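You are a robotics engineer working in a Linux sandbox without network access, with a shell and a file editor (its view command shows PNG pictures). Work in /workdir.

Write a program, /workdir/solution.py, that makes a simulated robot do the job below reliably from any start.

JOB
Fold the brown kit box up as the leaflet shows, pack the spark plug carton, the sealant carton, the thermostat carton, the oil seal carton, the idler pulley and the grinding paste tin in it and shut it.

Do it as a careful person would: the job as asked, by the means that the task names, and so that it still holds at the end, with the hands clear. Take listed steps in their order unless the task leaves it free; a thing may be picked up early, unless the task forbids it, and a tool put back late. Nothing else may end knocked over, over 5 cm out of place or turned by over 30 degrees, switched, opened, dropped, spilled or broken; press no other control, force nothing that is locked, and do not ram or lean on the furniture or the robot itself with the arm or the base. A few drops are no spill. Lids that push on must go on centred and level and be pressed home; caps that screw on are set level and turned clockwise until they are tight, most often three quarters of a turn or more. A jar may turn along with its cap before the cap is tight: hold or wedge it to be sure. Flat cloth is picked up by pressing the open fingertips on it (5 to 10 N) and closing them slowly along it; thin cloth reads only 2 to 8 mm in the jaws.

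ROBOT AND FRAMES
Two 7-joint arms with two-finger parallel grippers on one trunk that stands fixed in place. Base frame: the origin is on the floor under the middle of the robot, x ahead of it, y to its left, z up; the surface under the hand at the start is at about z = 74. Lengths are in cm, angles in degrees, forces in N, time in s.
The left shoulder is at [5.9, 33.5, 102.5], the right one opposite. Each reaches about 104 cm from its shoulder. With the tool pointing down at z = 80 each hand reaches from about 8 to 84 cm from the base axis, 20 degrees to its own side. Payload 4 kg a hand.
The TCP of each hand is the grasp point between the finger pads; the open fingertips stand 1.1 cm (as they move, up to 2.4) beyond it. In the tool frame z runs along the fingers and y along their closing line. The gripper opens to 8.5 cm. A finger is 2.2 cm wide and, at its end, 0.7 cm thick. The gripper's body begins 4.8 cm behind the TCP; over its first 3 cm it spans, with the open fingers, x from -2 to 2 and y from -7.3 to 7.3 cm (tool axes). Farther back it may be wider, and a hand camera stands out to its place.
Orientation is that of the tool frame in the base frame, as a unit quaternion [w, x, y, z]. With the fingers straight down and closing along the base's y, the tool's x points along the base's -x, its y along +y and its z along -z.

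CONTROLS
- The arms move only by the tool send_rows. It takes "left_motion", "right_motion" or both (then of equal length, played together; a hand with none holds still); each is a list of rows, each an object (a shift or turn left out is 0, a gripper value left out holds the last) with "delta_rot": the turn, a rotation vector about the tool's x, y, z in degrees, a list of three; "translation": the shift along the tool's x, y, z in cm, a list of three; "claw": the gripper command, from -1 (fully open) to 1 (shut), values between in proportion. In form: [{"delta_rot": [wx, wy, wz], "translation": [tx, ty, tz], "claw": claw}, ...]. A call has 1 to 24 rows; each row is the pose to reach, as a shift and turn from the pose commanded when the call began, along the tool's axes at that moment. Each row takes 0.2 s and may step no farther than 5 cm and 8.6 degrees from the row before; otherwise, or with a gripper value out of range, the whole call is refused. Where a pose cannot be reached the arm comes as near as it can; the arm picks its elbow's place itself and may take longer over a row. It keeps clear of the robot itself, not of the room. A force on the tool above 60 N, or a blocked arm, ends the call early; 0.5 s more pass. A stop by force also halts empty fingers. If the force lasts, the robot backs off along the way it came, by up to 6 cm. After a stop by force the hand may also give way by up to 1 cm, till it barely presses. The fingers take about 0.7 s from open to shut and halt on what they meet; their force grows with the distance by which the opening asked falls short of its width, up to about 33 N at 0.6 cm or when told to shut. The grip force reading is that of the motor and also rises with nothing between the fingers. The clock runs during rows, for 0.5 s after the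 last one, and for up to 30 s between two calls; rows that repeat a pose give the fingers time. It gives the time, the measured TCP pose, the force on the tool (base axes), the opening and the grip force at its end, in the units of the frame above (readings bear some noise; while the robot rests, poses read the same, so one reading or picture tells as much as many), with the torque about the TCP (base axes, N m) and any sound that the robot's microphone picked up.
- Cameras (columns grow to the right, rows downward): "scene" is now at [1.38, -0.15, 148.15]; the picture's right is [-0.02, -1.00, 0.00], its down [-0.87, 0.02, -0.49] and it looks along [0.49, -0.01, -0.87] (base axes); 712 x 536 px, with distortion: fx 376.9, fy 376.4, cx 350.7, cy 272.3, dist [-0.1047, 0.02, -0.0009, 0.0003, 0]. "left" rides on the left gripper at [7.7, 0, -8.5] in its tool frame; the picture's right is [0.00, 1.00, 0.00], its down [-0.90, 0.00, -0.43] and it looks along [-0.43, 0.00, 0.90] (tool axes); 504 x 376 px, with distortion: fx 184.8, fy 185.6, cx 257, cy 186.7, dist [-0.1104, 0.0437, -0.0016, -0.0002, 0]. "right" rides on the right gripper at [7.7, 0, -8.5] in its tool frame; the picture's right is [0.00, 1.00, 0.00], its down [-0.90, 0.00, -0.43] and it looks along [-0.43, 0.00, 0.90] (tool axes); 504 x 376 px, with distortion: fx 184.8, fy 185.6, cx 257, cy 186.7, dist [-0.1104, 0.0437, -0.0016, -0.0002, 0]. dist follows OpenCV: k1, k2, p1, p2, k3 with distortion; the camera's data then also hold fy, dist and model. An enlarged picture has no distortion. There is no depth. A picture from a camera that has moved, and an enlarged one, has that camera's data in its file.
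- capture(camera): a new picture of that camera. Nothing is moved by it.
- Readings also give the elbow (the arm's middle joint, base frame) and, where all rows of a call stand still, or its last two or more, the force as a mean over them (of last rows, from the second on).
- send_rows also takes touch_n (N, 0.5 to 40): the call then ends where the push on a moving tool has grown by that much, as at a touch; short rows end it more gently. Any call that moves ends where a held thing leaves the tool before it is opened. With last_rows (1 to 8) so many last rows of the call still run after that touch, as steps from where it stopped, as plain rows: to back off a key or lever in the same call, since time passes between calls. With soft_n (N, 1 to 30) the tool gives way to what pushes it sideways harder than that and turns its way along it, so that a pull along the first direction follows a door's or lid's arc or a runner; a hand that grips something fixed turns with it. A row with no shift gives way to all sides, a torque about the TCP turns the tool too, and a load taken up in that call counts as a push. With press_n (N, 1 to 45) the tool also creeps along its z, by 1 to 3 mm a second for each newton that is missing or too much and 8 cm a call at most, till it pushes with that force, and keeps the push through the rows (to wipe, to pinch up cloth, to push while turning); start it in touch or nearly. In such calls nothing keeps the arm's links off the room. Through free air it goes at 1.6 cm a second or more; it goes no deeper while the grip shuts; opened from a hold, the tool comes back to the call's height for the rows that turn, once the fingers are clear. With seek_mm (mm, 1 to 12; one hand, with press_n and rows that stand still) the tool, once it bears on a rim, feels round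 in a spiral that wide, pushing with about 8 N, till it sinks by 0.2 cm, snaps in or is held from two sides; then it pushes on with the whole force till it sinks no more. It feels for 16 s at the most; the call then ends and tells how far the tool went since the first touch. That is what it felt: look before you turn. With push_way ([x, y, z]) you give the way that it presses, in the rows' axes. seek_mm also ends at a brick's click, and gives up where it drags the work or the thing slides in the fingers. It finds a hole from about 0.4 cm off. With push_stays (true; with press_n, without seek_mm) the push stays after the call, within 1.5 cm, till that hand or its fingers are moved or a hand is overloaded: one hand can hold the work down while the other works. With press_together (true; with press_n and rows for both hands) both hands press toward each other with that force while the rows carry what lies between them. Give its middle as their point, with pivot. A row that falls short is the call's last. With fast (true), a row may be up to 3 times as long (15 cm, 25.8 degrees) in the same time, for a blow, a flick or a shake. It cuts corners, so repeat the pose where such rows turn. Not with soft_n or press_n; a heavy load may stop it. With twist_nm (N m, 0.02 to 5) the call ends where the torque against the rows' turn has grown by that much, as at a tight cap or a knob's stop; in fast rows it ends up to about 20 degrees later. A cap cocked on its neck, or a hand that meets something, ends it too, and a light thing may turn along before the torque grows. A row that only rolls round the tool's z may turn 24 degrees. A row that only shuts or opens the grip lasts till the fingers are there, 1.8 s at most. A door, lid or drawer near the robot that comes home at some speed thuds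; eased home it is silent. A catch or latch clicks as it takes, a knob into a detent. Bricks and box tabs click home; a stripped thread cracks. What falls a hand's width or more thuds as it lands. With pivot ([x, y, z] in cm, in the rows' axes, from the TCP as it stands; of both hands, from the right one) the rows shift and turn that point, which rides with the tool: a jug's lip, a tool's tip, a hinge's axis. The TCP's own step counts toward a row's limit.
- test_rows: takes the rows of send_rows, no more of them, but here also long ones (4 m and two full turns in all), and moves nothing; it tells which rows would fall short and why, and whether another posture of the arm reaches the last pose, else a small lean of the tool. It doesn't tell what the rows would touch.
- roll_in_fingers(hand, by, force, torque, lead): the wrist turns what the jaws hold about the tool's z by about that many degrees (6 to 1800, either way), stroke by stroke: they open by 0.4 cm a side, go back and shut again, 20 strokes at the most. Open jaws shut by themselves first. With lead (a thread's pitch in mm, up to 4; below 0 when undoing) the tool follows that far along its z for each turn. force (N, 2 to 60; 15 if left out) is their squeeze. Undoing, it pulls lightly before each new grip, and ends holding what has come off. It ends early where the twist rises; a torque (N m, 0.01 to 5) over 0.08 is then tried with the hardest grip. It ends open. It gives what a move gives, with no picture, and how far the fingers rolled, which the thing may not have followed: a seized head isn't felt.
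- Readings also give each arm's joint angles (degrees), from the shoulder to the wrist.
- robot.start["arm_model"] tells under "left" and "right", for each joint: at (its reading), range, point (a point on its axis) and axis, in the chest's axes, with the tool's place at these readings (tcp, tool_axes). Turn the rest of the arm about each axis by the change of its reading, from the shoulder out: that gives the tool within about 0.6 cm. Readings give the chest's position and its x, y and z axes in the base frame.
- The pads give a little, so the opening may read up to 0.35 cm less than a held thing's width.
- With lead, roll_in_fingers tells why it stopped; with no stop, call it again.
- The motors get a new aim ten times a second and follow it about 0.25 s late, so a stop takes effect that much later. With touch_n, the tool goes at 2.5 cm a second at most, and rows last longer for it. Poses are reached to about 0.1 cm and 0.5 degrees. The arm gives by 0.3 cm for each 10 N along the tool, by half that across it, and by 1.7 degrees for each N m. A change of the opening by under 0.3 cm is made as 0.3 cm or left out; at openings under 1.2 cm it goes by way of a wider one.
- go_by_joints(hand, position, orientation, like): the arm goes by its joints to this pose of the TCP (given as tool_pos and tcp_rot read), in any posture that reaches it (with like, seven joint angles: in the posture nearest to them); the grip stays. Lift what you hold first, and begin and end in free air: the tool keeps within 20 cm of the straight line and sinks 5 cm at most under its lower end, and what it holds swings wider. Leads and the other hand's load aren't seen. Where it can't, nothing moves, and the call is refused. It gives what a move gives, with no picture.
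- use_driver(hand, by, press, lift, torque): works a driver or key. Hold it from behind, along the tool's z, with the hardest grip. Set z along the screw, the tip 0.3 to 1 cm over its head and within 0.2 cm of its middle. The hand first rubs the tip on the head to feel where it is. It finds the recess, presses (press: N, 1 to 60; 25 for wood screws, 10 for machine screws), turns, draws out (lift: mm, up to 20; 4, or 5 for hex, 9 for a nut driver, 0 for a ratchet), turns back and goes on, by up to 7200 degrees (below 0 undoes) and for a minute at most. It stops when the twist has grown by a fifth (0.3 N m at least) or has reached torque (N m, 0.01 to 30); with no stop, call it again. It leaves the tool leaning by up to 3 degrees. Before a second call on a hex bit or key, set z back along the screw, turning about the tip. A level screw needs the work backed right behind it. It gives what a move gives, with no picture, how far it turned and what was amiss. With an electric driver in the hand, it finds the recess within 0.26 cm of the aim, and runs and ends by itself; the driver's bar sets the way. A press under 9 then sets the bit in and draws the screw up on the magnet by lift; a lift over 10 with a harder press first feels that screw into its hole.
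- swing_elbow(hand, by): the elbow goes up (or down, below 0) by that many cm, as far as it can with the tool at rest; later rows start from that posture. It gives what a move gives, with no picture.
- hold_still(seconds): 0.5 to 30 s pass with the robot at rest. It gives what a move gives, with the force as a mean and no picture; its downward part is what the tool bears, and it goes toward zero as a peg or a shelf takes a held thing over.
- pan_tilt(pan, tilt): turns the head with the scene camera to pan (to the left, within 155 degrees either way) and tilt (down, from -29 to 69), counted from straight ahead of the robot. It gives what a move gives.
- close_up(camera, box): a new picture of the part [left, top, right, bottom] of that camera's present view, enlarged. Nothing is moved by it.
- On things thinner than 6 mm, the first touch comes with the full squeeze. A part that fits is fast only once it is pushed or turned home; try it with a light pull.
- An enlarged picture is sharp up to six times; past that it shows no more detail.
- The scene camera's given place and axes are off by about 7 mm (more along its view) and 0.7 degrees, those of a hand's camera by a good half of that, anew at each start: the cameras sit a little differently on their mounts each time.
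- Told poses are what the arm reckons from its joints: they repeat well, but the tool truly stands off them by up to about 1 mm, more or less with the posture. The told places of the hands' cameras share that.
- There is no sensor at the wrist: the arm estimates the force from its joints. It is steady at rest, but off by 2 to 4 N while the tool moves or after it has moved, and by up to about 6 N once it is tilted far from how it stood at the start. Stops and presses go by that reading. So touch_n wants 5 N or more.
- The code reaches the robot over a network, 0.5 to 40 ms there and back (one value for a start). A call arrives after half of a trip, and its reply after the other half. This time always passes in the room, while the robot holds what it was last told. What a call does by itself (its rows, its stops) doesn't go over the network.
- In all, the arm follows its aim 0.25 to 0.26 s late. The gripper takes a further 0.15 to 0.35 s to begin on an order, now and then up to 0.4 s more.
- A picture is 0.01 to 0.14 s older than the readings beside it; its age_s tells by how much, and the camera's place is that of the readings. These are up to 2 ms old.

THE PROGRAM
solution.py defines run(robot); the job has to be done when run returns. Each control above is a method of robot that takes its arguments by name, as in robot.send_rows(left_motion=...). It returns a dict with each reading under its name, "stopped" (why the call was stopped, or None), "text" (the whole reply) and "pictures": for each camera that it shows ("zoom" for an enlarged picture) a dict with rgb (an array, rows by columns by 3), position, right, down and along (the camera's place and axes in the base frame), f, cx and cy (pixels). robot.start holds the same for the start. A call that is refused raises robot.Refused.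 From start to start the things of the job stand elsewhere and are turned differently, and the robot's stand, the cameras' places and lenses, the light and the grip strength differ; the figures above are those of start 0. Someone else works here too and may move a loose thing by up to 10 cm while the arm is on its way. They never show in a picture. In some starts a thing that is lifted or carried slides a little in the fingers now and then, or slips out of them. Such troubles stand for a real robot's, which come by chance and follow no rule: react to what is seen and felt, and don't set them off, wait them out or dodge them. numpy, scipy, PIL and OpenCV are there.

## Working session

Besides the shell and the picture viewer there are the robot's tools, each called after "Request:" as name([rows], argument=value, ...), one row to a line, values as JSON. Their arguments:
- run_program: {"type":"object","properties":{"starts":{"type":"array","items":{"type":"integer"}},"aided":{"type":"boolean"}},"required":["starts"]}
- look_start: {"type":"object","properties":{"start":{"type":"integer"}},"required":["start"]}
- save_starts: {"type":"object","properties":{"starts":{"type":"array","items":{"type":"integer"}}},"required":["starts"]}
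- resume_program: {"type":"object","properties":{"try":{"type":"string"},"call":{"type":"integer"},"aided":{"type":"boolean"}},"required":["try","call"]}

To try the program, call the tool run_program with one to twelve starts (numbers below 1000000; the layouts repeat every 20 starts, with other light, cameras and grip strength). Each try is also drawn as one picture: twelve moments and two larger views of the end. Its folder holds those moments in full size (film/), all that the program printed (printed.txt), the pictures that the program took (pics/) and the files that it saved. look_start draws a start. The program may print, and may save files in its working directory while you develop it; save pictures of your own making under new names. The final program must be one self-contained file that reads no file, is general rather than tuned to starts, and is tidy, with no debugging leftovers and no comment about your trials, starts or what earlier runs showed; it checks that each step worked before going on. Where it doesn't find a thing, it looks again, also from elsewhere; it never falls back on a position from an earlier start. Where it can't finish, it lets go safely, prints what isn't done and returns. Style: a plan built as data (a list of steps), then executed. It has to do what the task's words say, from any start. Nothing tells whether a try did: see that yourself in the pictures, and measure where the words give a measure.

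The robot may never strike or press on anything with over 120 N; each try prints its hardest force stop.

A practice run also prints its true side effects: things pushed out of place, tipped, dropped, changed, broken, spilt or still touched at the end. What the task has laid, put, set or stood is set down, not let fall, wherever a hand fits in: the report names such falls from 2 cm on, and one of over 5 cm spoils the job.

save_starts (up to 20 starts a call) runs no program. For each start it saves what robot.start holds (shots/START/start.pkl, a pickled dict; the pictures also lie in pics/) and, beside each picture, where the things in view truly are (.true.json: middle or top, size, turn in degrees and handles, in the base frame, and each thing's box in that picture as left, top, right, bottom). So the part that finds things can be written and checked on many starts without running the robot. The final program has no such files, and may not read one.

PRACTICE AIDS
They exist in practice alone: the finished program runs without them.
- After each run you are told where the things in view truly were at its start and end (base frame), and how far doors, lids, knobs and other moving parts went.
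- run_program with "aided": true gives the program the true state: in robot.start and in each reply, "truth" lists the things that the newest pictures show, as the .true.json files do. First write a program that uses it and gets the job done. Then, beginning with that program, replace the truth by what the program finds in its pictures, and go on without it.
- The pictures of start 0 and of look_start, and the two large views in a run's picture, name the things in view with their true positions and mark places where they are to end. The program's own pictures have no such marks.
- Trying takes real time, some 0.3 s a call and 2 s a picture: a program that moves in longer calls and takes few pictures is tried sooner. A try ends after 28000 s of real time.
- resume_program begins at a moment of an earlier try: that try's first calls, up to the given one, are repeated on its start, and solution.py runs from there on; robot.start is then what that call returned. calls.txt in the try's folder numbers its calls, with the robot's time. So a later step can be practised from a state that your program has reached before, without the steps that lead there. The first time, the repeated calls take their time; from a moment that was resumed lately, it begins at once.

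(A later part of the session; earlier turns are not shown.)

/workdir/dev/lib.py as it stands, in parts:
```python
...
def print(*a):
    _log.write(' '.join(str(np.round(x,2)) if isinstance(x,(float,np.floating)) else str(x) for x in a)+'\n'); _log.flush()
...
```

```bash
cd /workdir; ls; ls dev; ls runs | tail -5; cat dev/lib.py
```

```text
__pycache__
dev
pics
runs
shots
solution.py
start0
arm_const.py
e1.py
e10.py
e11.py
e12.py
e13.py
e14.py
e2.py
e3.py
e4.py
e5.py
e6.py
e7.py
e8.py
e9.py
fake.py
job0.py
job1.py
lib.py
log.sh
mk.sh
pack.py
show.py
tops.py
047_start8
048_start8
049_start8
050_start8
051_start8
import numpy as np, cv2, time, re
from scipy.spatial.transform import Rotation as Rot
np.set_printoptions(precision=2, suppress=True, linewidth=200)
V=lambda *a: np.array(a,float)
def unit(v): v=np.asarray(v,float); return v/np.linalg.norm(v)
def rot(axis,deg): return Rot.from_rotvec(unit(axis)*np.radians(deg)).as_matrix()
X,Y,Z=np.eye(3)
DOWN=np.diag([-1.,1,-1])
def quat(q): return Rot.from_quat([q[1],q[2],q[3],q[0]]).as_matrix()
def tip_reach(w): return np.sqrt(5.7**2-(3.7-(8.5-w)/2)**2)-3.235
def claw(w): return float(np.clip(1-2*w/8.5,-1,1))
class Rig:
    def __init__(s,robot):
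        s.r=robot; s.last=robot.start; s.cmd={}; s.n=0; s.w={}
        for h in('left','right'):
            s.sync(h); s.w[h]=s.last[h+'_width'] if s.last[h+'_width']>0.5 else 0
            if s.F(h)[2]>10: s.cmd[h]=(s.cmd[h][0]-Z*s.F(h)[2]/20,s.cmd[h][1])
    def meas(s,h): return np.array(s.last[h+'_tool_pos']),quat(s.last[h+'_tcp_rot'])
    def sync(s,h): s.cmd[h]=s.meas(h)
    def call(s,name,**k):
        r=getattr(s.r,name)(**k); s.n+=1
        if 'left_tool_pos' in r: s.last=r
        return r
    def play(s,paths,step=4.5,turn=8.0,free=False,**opt):
        """paths: hand -> list of (p,R,w) key poses, all lists of equal length"""
        if free:
            for h in paths: s.sync(h)
        hs=list(paths); cur={h:(*s.cmd[h],s.w[h]) for h in hs}; rows={h:[] for h in hs}
        for i in range(len(paths[hs[0]])):
            n=1
            for h in hs:
                p,R,w=paths[h][i]; p0,R0,w0=cur[h]
                n=max(n,int(np.ceil(np.linalg.norm(p-p0)/step)),int(np.ceil(np.degrees(Rot.from_matrix(R0.T@R).magnitude())/turn)))
            for h in hs:
                p,R,w=paths[h][i]; p0,R0,w0=cur[h]; rv=Rot.from_matrix(R0.T@R).as_rotvec()
                if w is None: w=w0
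                for k in range(1,n+1): rows[h].append((p0+(p-p0)*k/n,R0@Rot.from_rotvec(rv*k/n).as_matrix(),w))
                cur[h]=(p,R,w)
        gaps=[hand_gap(*[rows[h][i] if h in rows else (*s.cmd[h],s.w[h]) for h in('left','right')]) for i in range(len(rows[hs[0]]))]
        if min(gaps)<2.5: print('  GAP',round(min(gaps),1),'row',int(np.argmin(gaps)),'of',len(gaps))
        if min(gaps)<0.9: raise RuntimeError('hands too near')
        N=len(rows[hs[0]]); m=int(np.ceil(N/np.ceil(N/21)))
        for i in range(0,N,m):
            a={}
            for h in hs:
                p0,R0=s.cmd[h]
                a[h+'_motion']=[dict(translation=(R0.T@(p-p0)).tolist(),delta_rot=np.degrees(Rot.from_matrix(R0.T@R).as_rotvec()).tolist(),claw=claw(w)) for p,R,w in rows[h][i:i+m]]
            idle={h:(*s.cmd[h],s.w[h]) for h in('left','right') if h not in hs}
            r=s.call('send_rows',**a,**opt)
            for h in hs:
                p,R,w=rows[h][i:i+m][-1]; s.cmd[h]=(p,R); s.w[h]=w
                if 'press_n' in opt or 'soft_n' in opt: s.sync(h)
            if 'short' in r['text'] or 'reach' in r['text']: print('  TEXT',r['text'][:300].replace('\n',' '))
            if 'click' in r['text'] or 'thud' in r['text']: print('  SOUND',[l for l in r['text'].split('\n') if 'click' in l or 'thud' in l])
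            if r['stopped']:
                print('  stopped',s.n,r['stopped'][:70]); s.sync('left'); s.sync('right')
                if 'held thing' not in r['stopped']: break
                k=min(N-1,i+int(re.search(r'row (\d+)',r['stopped']).group(1))-1)
                rest={h:rows[h][k:] for h in hs}; rest.update({h:[idle[h]]*(N-k) for h in idle})
                return s.play(rest,step,turn,**opt)
        return r
    def tips(s,h,keys,**k):
        """keys: (tip point, R, w): the point midway between the fingertips"""
        return s.play({h:s.tk(h,keys)},**k)
    def tk(s,h,keys):
        out=[];w0=s.w[h]
        for p,R,w in keys:
            w0=w0 if w is None else w
            out.append((np.asarray(p,float)-R[:,2]*tip_reach(w0),R,w0))
        return out
    def tip(s,h):
        p,R=s.meas(h); return p+R[:,2]*tip_reach(s.last[h+'_width'])
    def F(s,h): return np.array(s.last[h+'_ft_force'])
    def pic(s,cam,box=None):
        if box is None: r=s.call('capture',camera=cam); s.lp=r; return r['pictures'][cam]
        r=s.call('close_up',camera=cam,box=[int(b) for b in box]); s.lp=r; return r['pictures']['zoom']
def project(c,P):
    d=np.atleast_2d(P)-c['position']; z=d@c['along']; x=d@c['right']/z; y=d@c['down']/z
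    if c.get('dist') is not None:
        k1,k2,p1,p2,k3=c['dist']; r2=x*x+y*y; g=1+r2*(k1+r2*(k2+r2*k3))
        x,y=x*g+2*p1*x*y+p2*(r2+2*x*x),y*g+p1*(r2+2*y*y)+2*p2*x*y
    return np.stack([c['f']*x+c['cx'],c.get('fy',c['f'])*y+c['cy']],-1)
def truth_box(t):
    for x in t:
        if x['name']=='brown kit box': return np.array([*x['centre'][:2],74.0]),rot(Z,x['yaw'])
def angles(t): return {x['name'][14:]:x['now'] for x in t if 'now' in x}

_log=open('log.txt','w')
def print(*a):
    _log.write(' '.join(str(np.round(x,2)) if isinstance(x,(float,np.floating)) else str(x) for x in a)+'\n'); _log.flush()
def report(g,tag,cam='right',hands=('left','right')):
    if cam:
        u=g.pic(cam) if cam!='none' else None; t=g.lp['truth']
    else: t=g.last['truth']
    b=[x for x in t if x['name']=='brown kit box']
    print(g.n,tag,' '.join(f'{k}={v}' for k,v in angles(t).items() if abs(v)>0.5),*[f"box {x['centre']} {x['yaw']} {x['tilt']}" for x in b],*[f'{h[0]}{np.round(g.F(h),1)}' for h in hands])
def box_fit(t):
    """box pose from the truth, using the pivots for a finer yaw"""
    O,B=truth_box(t)
    for x in t:
        if x['name'] in('brown kit box left side','brown kit box right side') and x['name'].endswith('left side'):
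            a=np.array(x['axis']); B=rot(Z,np.degrees(np.arctan2(-a[0],a[1])))
    return O,B
class Kin:
    def __init__(s,start,h):
        m=start['arm_model'][h]; C=np.array(start['chest axes']).T; c=np.array(start['chest position'])
        s.q0=np.array(m['at']); s.lim=np.array(m['range']); s.pt=np.array(m['point'])@C.T+c; s.ax=np.array([unit(a) for a in m['axis']])@C.T
        s.p0=C@m['tcp']+c; s.R0=Rot.from_matrix(C@np.array(m['tool_axes']).T).as_matrix()
    def fk(s,q):
        R=np.eye(3); t=np.zeros(3); pts=[]; axs=[]
        Rs=Rot.from_rotvec(s.ax*np.radians(q-s.q0)[:,None]).as_matrix()
        for i in range(7):
            pts.append(R@s.pt[i]+t); axs.append(R@s.ax[i])
            t=t+R@(s.pt[i]-Rs[i]@s.pt[i]); R=R@Rs[i]
        return R@s.p0+t,R@s.R0,np.array(pts),np.array(axs)
    def ik(s,p,R,q,pull=None,n=60):
        q=np.array(q,float)
        for i in range(n):
            p1,R1,pts,axs=s.fk(q)
            e=np.r_[(p-p1)/30,Rot.from_matrix(R@R1.T).as_rotvec()]
            J=np.vstack([np.cross(axs,p1-pts).T/30,axs.T]); Ji=J.T@np.linalg.inv(J@J.T+1e-4*np.eye(6))
            d=Ji@e
            if pull is not None and i<n-8: d+=(np.eye(7)-Ji@J)@np.radians(pull-q)*0.3
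            elif np.linalg.norm(e)<1e-4: break
            q=np.clip(q+np.degrees(d)*min(1,0.3/max(1e-9,np.abs(d).max())),s.lim[:,0],s.lim[:,1])
        return q,np.linalg.norm(e)*30
def toq(R): x,y,z,w=Rot.from_matrix(R).as_quat(); return [w,x,y,z]
def jump(g,h,p,R,like):
    q,e=Kin(g.r.start,h).ik(p,R,like,pull=np.array(like,float)) if 'arm_model' in g.r.start else (np.array(like),0)
    r=g.call('go_by_joints',hand=h,position=list(map(float,p)),orientation=list(map(float,toq(R))),like=list(map(float,q))); g.sync(h)
    print('jump',h,q.round(),round(e,2),r[h+'_joint angles'],r['clock'])
FLIP=V(-5,50,-55,95,-125,-65,-20)
def frame(z,x):
    z=unit(z); x=unit(x-z*(z@x)); return np.stack([x,np.cross(z,x),z],1)
def pinch(g,h,edge,u,cam,w0=8.4,w1=6.9,w2=6.0,top=16,dz=1.3,rep=None):
    """edge: point on the table under the free edge; u: outward; cam: side of the camera"""
    R0=frame(-Z,cam); ax=np.cross(u,Z); m=edge+u*(0.4-w0/2)
    g.tips(h,[(m+Z*3,R0,w0),(m+Z*1.5,R0,w0),(m+Z*1.5,R0,w0)],free=True);g.tips(h,[(m+Z,R0,w0)],free=True)
    m0=m+Z*(0.15-dz)
    g.tips(h,[(m0,R0,w0)],step=0.4)
    g.tips(h,[(m0,R0,w1)]*3)
    if rep: rep('in')
    piv=m0-u*3.6+Z*0.15
    g.tips(h,[(piv+rot(ax,a)@(m0-piv),rot(ax,a)@R0,w1+(w2-w1)*a/top) for a in np.linspace(0,top,9)[1:]])
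    if rep: rep('up')
    p,R=g.cmd[h]
    g.play({h:[(p+Z*1.0,R,8.5)]*4+[(p+Z*6+u*0.5,R,8.5)]})
    if rep: rep('rest')
def hand_points(w):
    """surface samples of a gripper in the tool frame, from the TCP"""
    P=[]
    def box(x0,x1,y,d0,d1,y0=None):
        for x in np.linspace(x0,x1,max(2,int((x1-x0)/1.2)+1)):
            for d in np.linspace(d0,d1,max(2,int((d1-d0)/1.2)+1)):
                for yy in np.linspace(-y,y,max(2,int(2*y/1.2)+1)): P.append((x,yy,2.44-d))
    e=2.44-tip_reach(w); k=w/8.5
    box(-1.1,1.1,1.25+w/2,e,3.8+e); box(-1.35,1.35,2.9+3.3*k,4.8,6); box(-1.95,1.95,4.5+2.5*k,6.8,7.5); box(-1.95,1.95,6.1+1.2*k,8.5,10.5)
    box(-5.8,0,2.2,10.2,14); box(2,9.5,1.8,9.1,12.7); box(0,7.5,4.7,16,19.5)
    for d in np.arange(11,38,1.2):
        r=3.75 if d<16 else 4.6
        for a in np.arange(0,6.28,0.35): P.append((r*np.cos(a),r*np.sin(a),2.44-d))
    return np.array(P)
from scipy.spatial import cKDTree
_hp={}
def hand_gap(a,b):
    Q=[]
    for p,R,w in (a,b):
        w=round(w*2)/2
        if w not in _hp: _hp[w]=hand_points(w)
        Q.append(p+_hp[w]@R.T)
    if np.linalg.norm(a[0]-b[0])>45: return 30
    return cKDTree(Q[0]).query(Q[1],distance_upper_bound=6)[0].min()
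```

```bash
cd /workdir/dev; cat job1.py; cat e14.py; cat mk.sh; cat log.sh; cat show.py
```

```text
co=lambda a:np.cos(np.radians(a)); si=lambda a:np.sin(np.radians(a))
def posed(cam,lean=None,deg=0):
    R=frame(-Z,cam)
    return R if lean is None else rot(np.cross(Z,lean),deg)@R
SCENE=dict(position=V(1.38,-0.15,148.15),right=unit(V(-0.02,-1,0)),down=unit(V(-0.87,0.02,-0.49)),along=unit(V(0.49,-0.01,-0.87)),f=377,cx=351,cy=272)
class Job:
    def __init__(s,robot):
        s.g=Rig(robot); s.r=robot; s.O=None; s.fit()
    def fit(s):
        t=s.g.last['truth']; O,B=truth_box(t)
        for x in t:
            if 'axis' in x:
                a=np.array(x['axis'])
                if abs(a[2])<0.01:
                    y=np.degrees(np.arctan2(a[1],a[0])); y0=np.degrees(np.arctan2(B[1,0],B[0,0])); y=y0+(y-y0+45)%90-45
                    if abs(y-y0)<1: B=rot(Z,(y+y0)/2); break
        s.O,s.B=O,B
    def W(s,*a): return s.O+s.B@V(*a)
    def D(s,*a): return s.B@V(*a)
    def rep(s,tag,h=None):
        g=s.g; t=g.last['truth']; b=[x for x in t if x['name']=='brown kit box']
        A=' '.join(f"{''.join(w[0] for w in k.split()) if k!='lid' else k}={v:.0f}" for k,v in angles(t).items() if abs(v)>1)
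        print(g.n,f"{g.last['clock']:.0f}s",tag,'|',A,'|',*[f"{np.round(s.B.T@(V(*x['centre'])-s.O),1)[:2]} {x['yaw']:.0f} t{x['tilt']}" for x in b],*([f"F{np.round(s.B.T@g.F(h),0)} w{g.last[h+'_width']:.2f}/{g.last[h+'_grip_force']:.0f} tip{np.round(s.B.T@(g.tip(h)-s.O),1)}"] if h else []))
    def zoom(s,P=(0,0,3),r=70):
        sc=s.r.start.get('pictures',{}).get('scene') or getattr(s,'sc',None) or s.g.pic('scene'); s.sc=sc
        u,v=project(sc,s.W(*P))[0]; s.g.pic('scene',[u-r*1.33,v-r,u+r*1.33,v+r])
    def side(s,h): return s.D(0,1 if h=='left' else -1,0)
    def both(s,keys,**k):
        g=s.g; n=max(len(v) for v in keys.values())
        return g.play({h:g.tk(h,v+[v[-1]]*(n-len(v))) for h,v in keys.items()},**k)
    def lifted(s,h,z=9):
        p,R=s.g.cmd[h]; t=p+R[:,2]*tip_reach(s.g.w[h]); return (V(t[0],t[1],max(t[2],74+z)),R,None)
    def setup(s,h,first,hx,hy,lean=25,w=0):
        """worker h goes above its first key, the other hand presses the card down"""
        o='left' if h=='right' else 'right'; R=posed(s.side(o),s.side(o),lean); P=s.W(hx,hy,0)
        def route(h,key,mid):
            a=s.lifted(h); b=(V(key[0][0],key[0][1],83),key[1],key[2]); d=s.side(h)
            out=lambda k:(k[0]+d*max(0,7-(k[0]-mid)@d),k[1],k[2])
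            return [a,out(a),out(b),b]
        if np.linalg.norm(s.g.tip(o)-P)<1.2: return s.both({h:route(h,first,P-s.side(o)*4)+[first]})
        mid=(P+first[0])/2
        s.both({h:route(h,first,mid)+[first],o:route(o,(P,R,w),mid)+[(P+Z*1.5,R,w),(P+Z*0.3,R,w),(P-Z*1.0,R,w)]})
    def lift(s,h,hx,hy,out,L,holder,push=1.6,t0=8,cam=None,top=44):
        g=s.g; u=s.D(*out,0); ax=np.cross(u,Z); H=s.W(hx,hy,0)
        R0=posed(s.side(h) if cam is None else cam); R=rot(ax,t0)@R0
        at=lambda r,z,R=R0:(H+u*r+Z*z,R,0)
        s.setup(h,at(L+1.6,1.5,R),*holder)
        g.tips(h,[at(L+1.6,0.3,R),at(L+1.6,-0.6,R),at(L+0.66,-0.6,R),at(L+0.66-push/2,-0.6,R),at(L+0.66-push,-0.6,R)]+[at(L*co(a)+0.66-push,L*si(a),R) for a in (0,3,7,*np.linspace(12,top,7),top,top,top)]); s.rep('up',h)
        k=[at(L+0.8,3.5),at(L+2.2,1.4),at(L+2,0.1),at(L+1,0.1)]+[at(L*co(a)+1.25-push-0.005*(a-15),0.1+L*(si(a)-si(15))) for a in (15,20,27,35,45,58)]
        g.tips(h,k); s.rep('arc',h)
        return at
    def fold(s,h,hx,hy,out,L,goal,holder,name,wait=3.0,cam=None,again=False):
        g=s.g; r=L-1.05
        if again:
            at=lambda r,z:(s.W(hx,hy,0)+s.D(*out,0)*r+Z*z,posed(s.side(h) if cam is None else cam),0); s.setup(h,at(3,6),*holder); g.tips(h,[at(3,2.5)])
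        else: at=s.lift(h,hx,hy,out,L,holder,cam=cam)
        over=lambda a:at(r*co(a)+0.15*si(a)+0.66,min(r-0.8,0.15+r*si(a)-0.15*co(a)))
        g.tips(h,[over(a) for a in np.linspace(95,goal,8)]+[over(goal)]*int(wait/0.2)); s.rep('over',h)
        g.tips(h,[over(a) for a in np.linspace(goal,95,4)[1:]]+[at(2.2,L+1.5)]); s.rep('rest',h)
    def ear(s,h,sx,sy,holder,wait=3.0):
        g=s.g; R=posed(s.side(h),s.side(h),25)
        at=lambda a,b,w=4.2,z=2.0:(s.W(sx*(10.65+a+w/2),sy*(7.82+b),z),R,w)
        s.setup(h,at(6,1.5,0),*holder)
        path=[(5,2.8),(4,3.8),(2.7,4.9),(1.4,5.4),(0.2,5.4),(-1,5,4.2,1.8),(-1.9,4.2,4.2,1.8),(-2.6,3.2),(-3.1,1.85,4.2,2.3),(-3.1,0.6,4.2,2.5),(-3.1,-0.6,3.7,2.3),(-2.8,-1.7,3.1),(-2.1,-2.7,2.4),(-1.7,-3.1,1.85)]
        g.tips(h,[at(*p) for p in path]+[at(*path[-1])]*int(wait/0.2)); s.rep('ear over',h)
        g.tips(h,[at(-3,-2.2),at(-3.2,-1.5),at(-3.2,1),at(-3.2,3),at(-3.2,5,4.2,8)]); s.rep('ear rest',h)
    def st(s,y,z,w,lam):
        R=posed(s.D(1,0,0))
        return (s.W(0,y+w/2*co(lam),z+w/2*si(lam)),rot(s.D(1,0,0),lam)@R,w)
    def front(s,h='right'):
        g=s.g; R=posed(s.D(1,0,0)); at=s.lift(h,0,-13.8,(0,-1),5.35,(0,3.5),cam=s.D(1,0,0),top=50)
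        def gr(a,lam,w,d=3.0,y=0): return (s.W(0,y-8.15-5.97*co(a)+d*si(lam),0.2+5.97*si(a)+d*co(lam)),rot(s.D(-1,0,0),lam)@R,w)
        g.tips(h,[at(0.5,3.6),at(-1.5,3.4),at(-3,2.6),at(-3,2.6),at(-3,2.6),at(-1,3.6),at(1.5,6.5),gr(0,0,6,7,-1),gr(0,0,6,7,-1),gr(0,0,6,3,-1)]); s.rep('stand',h)
        g.tips(h,[gr(0,0,0)]*5+[gr(a,a*0.2,0) for a in(6,14,24,36,48,60,72,84,84,84,84,84)]); s.rep('up',h)
        g.tips(h,[gr(84,17,4)]*3+[gr(70,14,4,5),gr(60,10,4,7.5),(s.W(0,-18.5,12),R,4),s.st(-19,6,5,58),s.st(-17,3.5,5,58)]); s.rep('back',h)
    def span(s,ya,za,yb,zb): return s.st(ya,za,float(np.hypot(yb-ya,zb-za)),np.degrees(np.arctan2(zb-za,yb-ya)))
    def go(s,h,keys,tag,**k):
        r=s.g.tips(h,keys,**k); s.rep(tag,h); return r
    def roll(s,h='right'):
        g=s.g; y=-8.3; R=posed(s.D(1,0,0)); x=-2; T=50
        def st(*k): p,R,w=s.st(*k); return p+s.D(x,0,0),R,w
        s.go(h,[st(*k) for k in((-12,3.7,5,58),(-10,4.3,5,58),(y,4.5,5,58))]+[st(y,4.5,w,58) for w in(4.5,4,3.5,3.2,3.2)],'near')
        s.go(h,[st(y,*k) for k in((4.3,2.8,45),(4.0,2.4,30),(3.6,2.1,15),(3.0,2.1,0),(2.0,2.1,0),(1.5,2.1,0))],'rolled')
        def at(t,z,w): return (s.W(x,-8.3+max(w,0.93)/2,z),rot(s.D(0,-1,0),t)@R,w)
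        s.go(h,[at(t,1.5+1.2*t/T,2.1) for t in(15,30,T)],'tilt')
        for z in(2.0,1.0,0.0):
            s.go(h,[at(T,z,2.1)]*2,z)
        s.zoom((0,-8,4))
        s.go(h,[at(T,0,1.5)]*4,'sq1')
        s.go(h,[at(T,0,0)]*6,'sq')
        s.go(h,[at(T,0,2)]*4,'open')
        s.go(h,[at(T,3,3),at(20,8,3),(s.W(0,-22,14),R,3)],'off'); s.zoom((0,-8,4))
    def drag(s,O,yaw,pl=(0,19),pr=(0,0),dz=0.5):
        g=s.g; P={'left':V(*pl,0),'right':V(*pr,0)}; R={h:posed(s.side(h),s.side(h),20) for h in P}
        s.both({h:[s.lifted(h),(s.W(*P[h])+Z*9,R[h],0),(s.W(*P[h])+Z*1.5,R[h],0),(s.W(*P[h])+Z*0.5,R[h],0),(s.W(*P[h])+Z*(0.7-dz),R[h],0)] for h in P})
        y0=np.degrees(np.arctan2(s.B[1,0],s.B[0,0])); O=V(*O,74); n=int(max(np.linalg.norm(O-s.O)/1.2,abs(yaw-y0)/3))+1
        keys={h:[] for h in P}
        for t in np.linspace(0,1,n+1)[1:]:
            T=rot(Z,(yaw-y0)*t)
            for h in P: keys[h].append((s.O+(O-s.O)*t+T@s.B@P[h]+Z*(0.7-dz),T@R[h],0))
        s.both(keys); s.rep('dragged','left'); s.rep('dragged','right')
        s.both({h:[(k[-1][0]+Z*2,*k[-1][1:])] for h,k in keys.items()}); s.fit(); print(s.O,np.degrees(np.arctan2(s.B[1,0],s.B[0,0])))
    def lidpt(s,bw,lid,r,n):
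        """point r along the lid from its hinge and n off its inner face"""
        a=bw+lid
        return s.W(0,8.16+5.32*co(bw)+r*co(a)-n*si(a),0.15+5.32*si(bw)+r*si(a)+n*co(a))
    def leaning(s,deg,cam=-1): return rot(s.D(-1,0,0),deg)@posed(s.D(cam,0,0))
    def raise_lid(s,h='left'):
        g=s.g; gr=lambda a,w,n=1.9:(s.lidpt(a,0,8.5,n)+s.D(-10.3,0,0),rot(s.D(-1,0,0),25-0.72*a)@posed(s.side(h)),w)
        s.setup(h,gr(0,3,6.5),2,1.5,lean=18)
        s.go(h,[gr(0,3)]+[gr(0,0)]*4+[gr(a,0) for a in(3,8,14,20,28,36,44,52,60,68)]+[gr(68,0)]*10,'lid up')
        s.go(h,[gr(68,3)]*3+[gr(64,3,5),gr(60,3,9),(s.W(-10,12,26),posed(s.side(h)),0),(s.W(0,30,22),s.leaning(30),0),(s.W(0,32,10),s.leaning(50),0),(s.W(0,28,4),s.leaning(50),0)],'free')
        s.zoom((0,10,8),110)
        push=lambda bw,r,lean:(s.lidpt(bw,0,r,-0.6),s.leaning(lean),0)
        s.go(h,[push(a,12,50) for a in(15,25,35,45,55,65,75,85,93)]+[push(93,12,50)]*8,'lid 90')
        s.go(h,[push(a,12,50) for a in(80,65,50,38)],'lid rest')
    def shut(s,h='left'):
        g=s.g
        push=lambda bw,lid,r=11:(s.lidpt(bw,lid,r,-0.5),s.leaning(50-0.3*lid),0)
        R=s.leaning(-55,1); top=lambda z,y=-7.35:(s.W(0,y,z),R,0)
        def tuck(lid,f,d=2.1):
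            p=s.lidpt(90,lid,15.25+d*co(f)+0.15*si(f),d*si(f)-0.15*co(f)); return (p+s.D(0,-0.38,-0.54),R,0)
        s.go('right',[s.lifted('right',10),top(9),top(7),top(6),top(5.3)],'hold')
        s.go(h,[push(a,0) for a in(45,55,65,75,85,90)]+[push(90,a) for a in(10,20,30,36,42,48)],'up')
        s.go('right',[top(7,-9),top(7,-14)],'clear')
        s.go(h,[push(90,a) for a in(56,64,69,69)],'low'); s.zoom((0,0,5),75)
        s.go('right',[tuck(69,50,3.2)[:1]+(R,0)]+[tuck(69,f,d) for f,d in((70,3),(90,2.6),(105,2.3),(115,2.1),(115,2.1))],'tuck'); s.zoom((0,0,5),75)
        s.both({h:[push(90,a) for a in(72,75,78,80,80)],'right':[tuck(a,115) for a in(71,73,75,77,77)]}); s.rep('in',h); s.rep('in','right')
        p=g.tip('right'); s.go('right',[(p+s.D(0,-2,0.3),R,0),top(9,-15)],'away'); s.zoom((0,0,5),75)
        s.go(h,[push(90,a) for a in(84,88,92,94)]+[push(90,94)]*15,'home')
        p=g.tip(h); R=g.cmd[h][1]
        s.go(h,[(p+Z*z,R,0) for z in(0.5,1,2,4,8)],'off'); s.zoom((0,0,5),75)
        for i in range(3): g.call('hold_still',seconds=5); s.zoom((0,0,5),75); g.last=g.lp; s.rep('wait',h)
def run(robot):
    s=j=Job(robot); g=j.g
    g.tips('left',[(s.W(0,32,7),s.leaning(0),0)])
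    for sx in(-1,1):
        j.fold('left',sx*10.2,23,(sx,0),4.5,170,(-4*sx,21.5),'',wait=3.6,again=True); j.fit()
    j.raise_lid(); j.fit(); j.shut()
#!/bin/bash
cd /workdir/dev; cat lib.py "$@" > ../solution.py; python3 -m py_compile ../solution.py
#!/bin/bash
d=$(ls -d /workdir/runs/* | tail -${1:-1}); for x in $d; do echo $x; cat $(find $x -name log.txt) | cut -c1-${2:-260}; done
import sys,glob,cv2,numpy as np,os
# show.py [run] pattern/indices... : tile pictures of a run
a=sys.argv[1:]
d=sorted(glob.glob('/workdir/runs/*'))[-1]
if a and a[0].startswith('r'): d=glob.glob(f'/workdir/runs/{a[0][1:]}*')[0]; a=a[1:]
cols=3; wd=480
while a and a[0][0] in 'cw':
    if a[0][0]=='c': cols=int(a[0][1:])
    else: wd=int(a[0][1:])
    a=a[1:]
fs=[f for f in sorted(glob.glob(d+'/pics/*.png'),key=lambda f:int(os.path.basename(f).split('_')[0])) if not os.path.basename(f).startswith('000') and (a or 'scene' not in f)]
if a:
    sel=[]
    for x in a:
        if ':' in x:
            lo,hi=x.split(':'); sel+=[f for f in fs if int(lo)<=int(os.path.basename(f).split('_')[0])<=int(hi)]
        else: sel+=[f for f in fs if int(os.path.basename(f).split('_')[0])==int(x)]
    fs=sel
ims=[]
for f in fs:
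    i=cv2.imread(f); i=cv2.resize(i,(wd,wd*3//4),interpolation=cv2.INTER_AREA); i=cv2.convertScaleAbs(i,alpha=min(1.8,230/np.percentile(i,97)))
    cv2.putText(i,os.path.basename(f)[:-4],(4,16),0,0.55,(0,255,255),2); ims.append(i)
while len(ims)%cols: ims.append(0*ims[0])
cv2.imwrite('/workdir/pics/t.png',np.vstack([np.hstack(ims[i:i+cols]) for i in range(0,len(ims),cols)]))
print(d,len(fs))
```

View /workdir/start0/pics/000_scene.png

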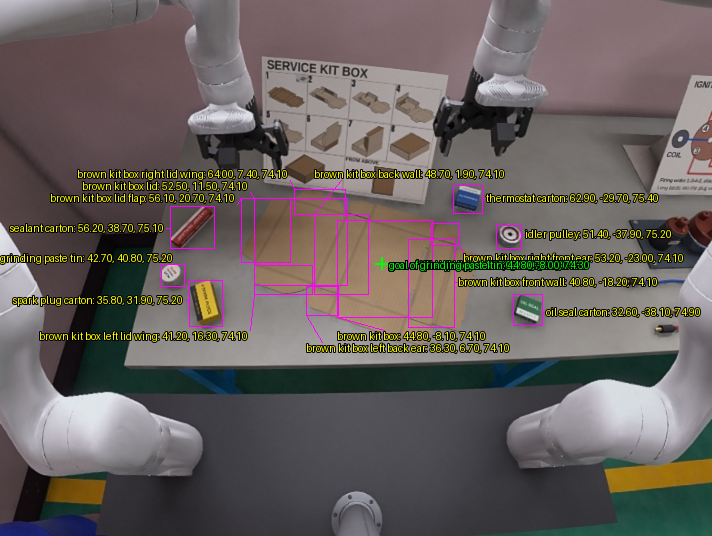

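View /workdir/pics/tops.png

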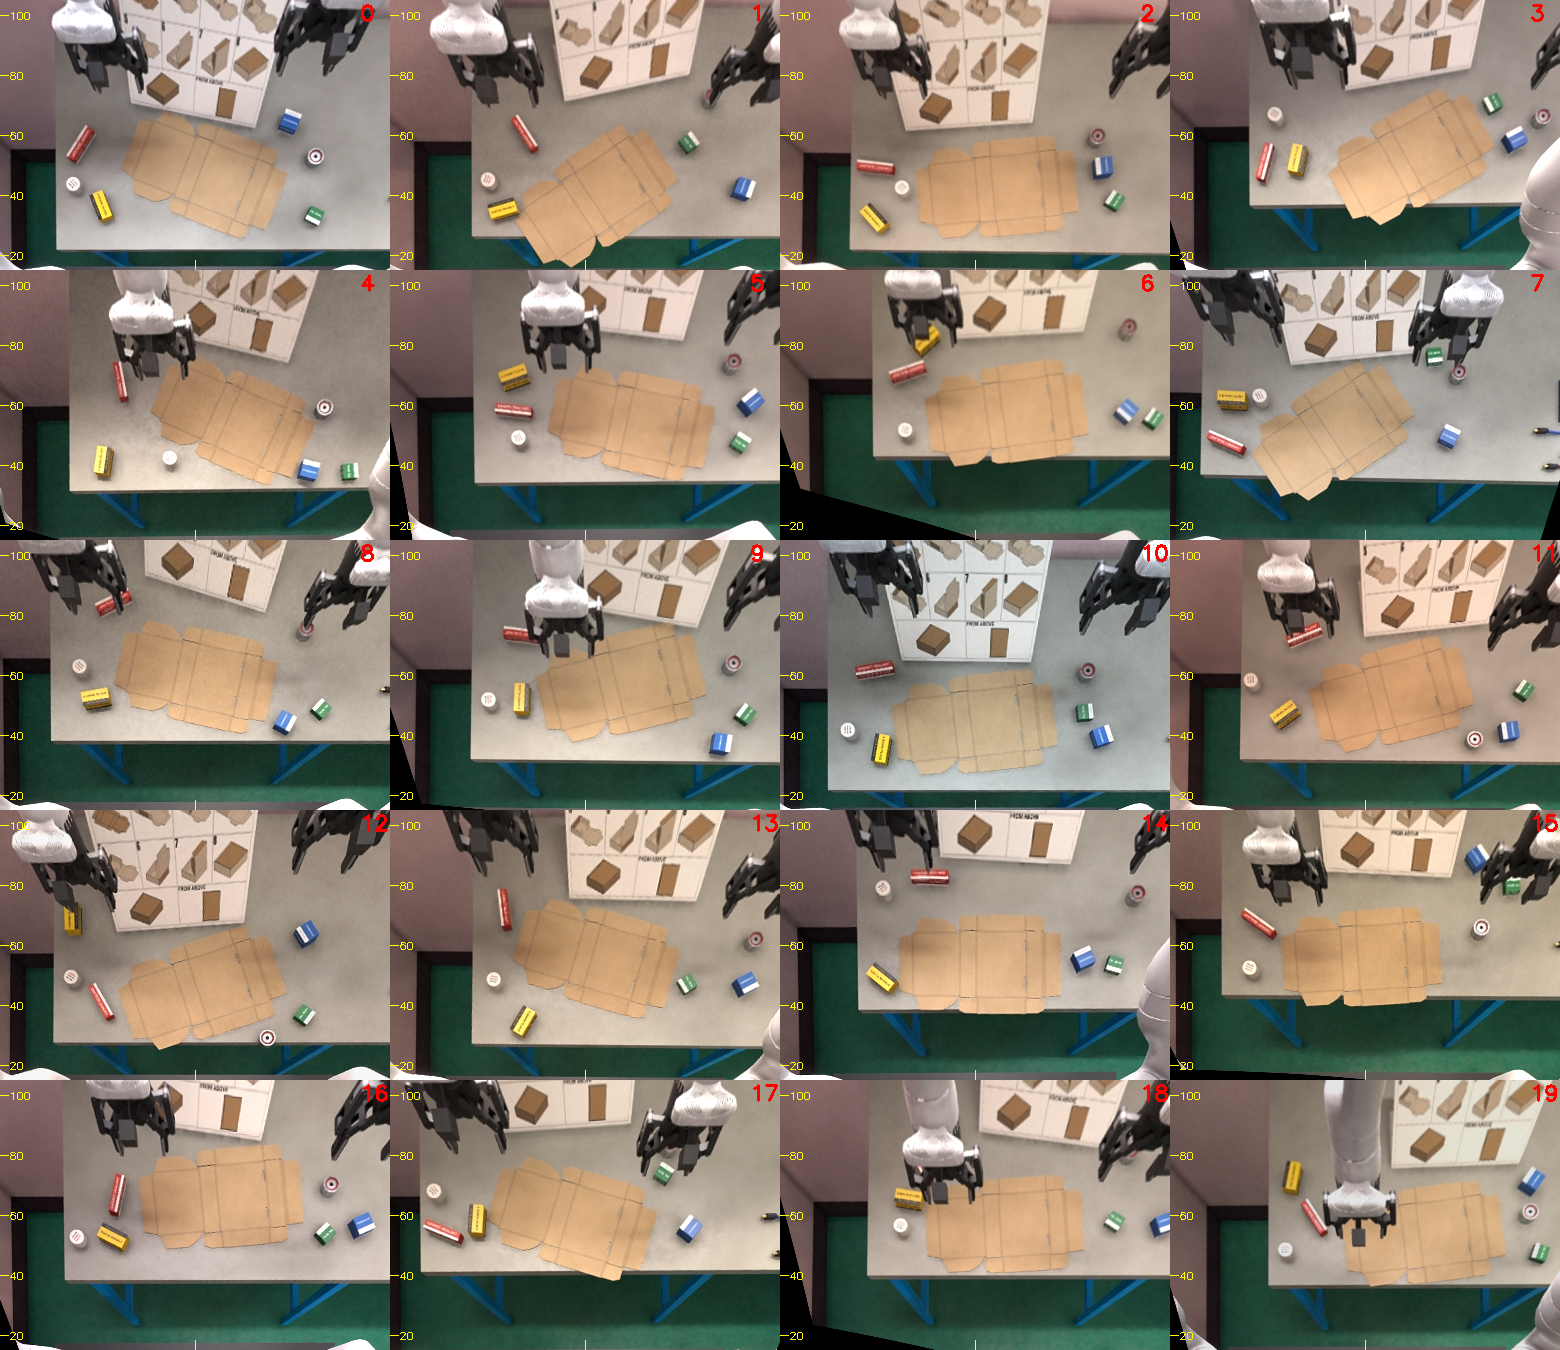

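```bash
cd /workdir; ls pics; ls shots/8 shots/8/pics; python3 -c "
import json
t=json.load(open('shots/8/pics/000_scene.true.json'))
print(json.dumps(t)[:6000])"; cat runs/051_start8/calls.txt | tail -32
```

```text
all0.png
all1.png
rect.png
t.png
tops.png
shots/8:
pics
start.pkl

shots/8/pics:
000_left.json
000_left.png
000_left.true.json
000_right.json
000_right.png
000_right.true.json
000_scene.json
000_scene.png
000_scene.true.json
{"time_s": 0.0, "things": [{"name": "brown kit box", "centre": [57.3, -7.8, 74.1], "size": [21.3, 16.3, 0.3], "yaw": -12.0, "tilt": 0, "foot_top_z": [74.0, 74.3], "box": [336, 294, 414, 374]}, {"name": "spark plug carton", "centre": [50.3, 32.0, 75.2], "size": [8.8, 4.6, 2.4], "yaw": -80.0, "tilt": 0, "foot_top_z": [74.0, 76.4], "box": [190, 338, 232, 366]}, {"name": "brown kit box inside", "top": [57.3, -7.6, 74.3], "size": [18.6, 12.6], "yaw": -12.0}, {"name": "sealant carton", "centre": [82.1, 26.1, 75.1], "size": [11.8, 2.8, 2.2], "yaw": 116.0, "tilt": 0, "foot_top_z": [74.0, 76.2], "box": [236, 247, 278, 270]}, {"name": "thermostat carton", "centre": [42.3, -30.4, 75.4], "size": [5.4, 5.4, 2.8], "yaw": -28.0, "tilt": 0, "foot_top_z": [74.0, 76.8], "box": [467, 363, 498, 399]}, {"name": "oil seal carton", "centre": [47.0, -42.9, 74.9], "size": [4.8, 4.8, 1.8], "yaw": 136.0, "tilt": 0, "foot_top_z": [74.0, 75.8], "box": [514, 348, 544, 377]}, {"name": "idler pulley", "centre": [72.9, -37.5, 75.2], "size": [5.2, 5.2, 2.4], "yaw": 147.0, "tilt": 0, "foot_top_z": [74.0, 76.4], "box": [471, 272, 491, 291]}, {"name": "grinding paste tin", "centre": [60.2, 37.0, 75.2], "size": [4.6, 4.4, 2.5], "yaw": -136.0, "tilt": 0, "foot_top_z": [74.0, 76.5], "box": [191, 308, 211, 328]}, {"name": "brown kit box inner wall", "centre": [53.8, -24.1, 74.1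], "handles": [[53.4, -25.9, 74.1]], "moves": "turns", "axis": [-0.98, 0.21, 0.0], "pivot": [54.3, -21.6, 74.1], "now": -0.0, "shut_open": [90.0, 0.0], "box": [432, 307, 457, 380]}, {"name": "brown kit box wall top", "centre": [54.4, -21.3, 74.1], "moves": "turns", "axis": [-0.98, 0.21, 0.0], "pivot": [54.5, -20.9, 74.1], "now": -0.0, "shut_open": [90.0, 0.0], "box": [429, 307, 437, 377]}, {"name": "brown kit box front wall", "centre": [55.0, -18.4, 74.1], "moves": "turns", "axis": [-0.98, 0.21, 0.0], "pivot": [55.6, -15.7, 74.1], "now": -0.0, "shut_open": [90.0, 0.0], "box": [406, 303, 435, 378]}, {"name": "brown kit box right front ear", "centre": [68.1, -21.1, 74.1], "handles": [[67.2, -23.2, 74.1]], "moves": "turns", "axis": [-0.98, 0.21, 0.0], "pivot": [68.7, -18.2, 74.1], "now": -0.0, "shut_open": [90.0, 0.0], "box": [413, 289, 436, 306]}, {"name": "brown kit box left lid wing", "centre": [49.8, 15.8, 74.1], "handles": [[48.5, 17.4, 74.1]], "moves": "turns", "axis": [0.21, 0.98, 0.0], "pivot": [51.8, 15.0, 74.1], "now": 0.0, "shut_open": [90.0, 0.0], "box": [256, 344, 312, 367]}, {"name": "brown kit box left front ear", "centre": [42.0, -15.5, 74.1], "handles": [[42.6, -17.9, 74.1]], "moves": "turns", "axis": [-0.98, 0.21, 0.0], "pivot": [42.6, -12.6, 74.1], "now": -0.0, "shut_open": [90.0, 0.0], "box": [402, 374, 431, 397]}, {"name": "brown kit box lid", "centre": [61.7, 12.9, 74.1], "moves": "turns", "axis": [0.98, -0.21, 0.0], "pivot": [60.1, 5.4, 74.1], "now": 0.0, "shut_open": [90.0, 0.0], "box": [254, 282, 334, 356]}, {"name": "brown kit box lid flap", "centre": [63.8, 22.5, 74.1], "handles": [[64.1, 24.0, 74.1]], "moves": "turns", "axis": [0.98, -0.21, 0.0], "pivot": [63.3, 20.4, 74.1], "now": 0.0, "shut_open": [90.0, 0.0], "box": [239, 284, 280, 342]}]}
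80 218.8 s send_rows
81 221.9 s send_rows
82 223.2 s send_rows
83 227.3 s send_rows
84 228.2 s send_rows
85 231.3 s send_rows
86 234.4 s send_rows
87 235.9 s send_rows
88 240.2 s send_rows
89 244.3 s send_rows
90 247.4 s send_rows
91 252.0 s send_rows
92 254.9 s send_rows
93 255.0 s capture
94 255.0 s close_up
95 259.0 s send_rows
96 261.5 s send_rows
97 265.6 s send_rows
98 268.7 s send_rows
99 269.9 s send_rows
100 271.9 s send_rows
101 272.0 s close_up
102 273.9 s send_rows
103 273.9 s close_up
104 275.5 s send_rows
105 276.6 s send_rows
106 276.6 s close_up
107 281.0 s send_rows
108 282.7 s send_rows
109 282.7 s close_up
110 288.2 s hold_still
111 288.2 s close_up
```

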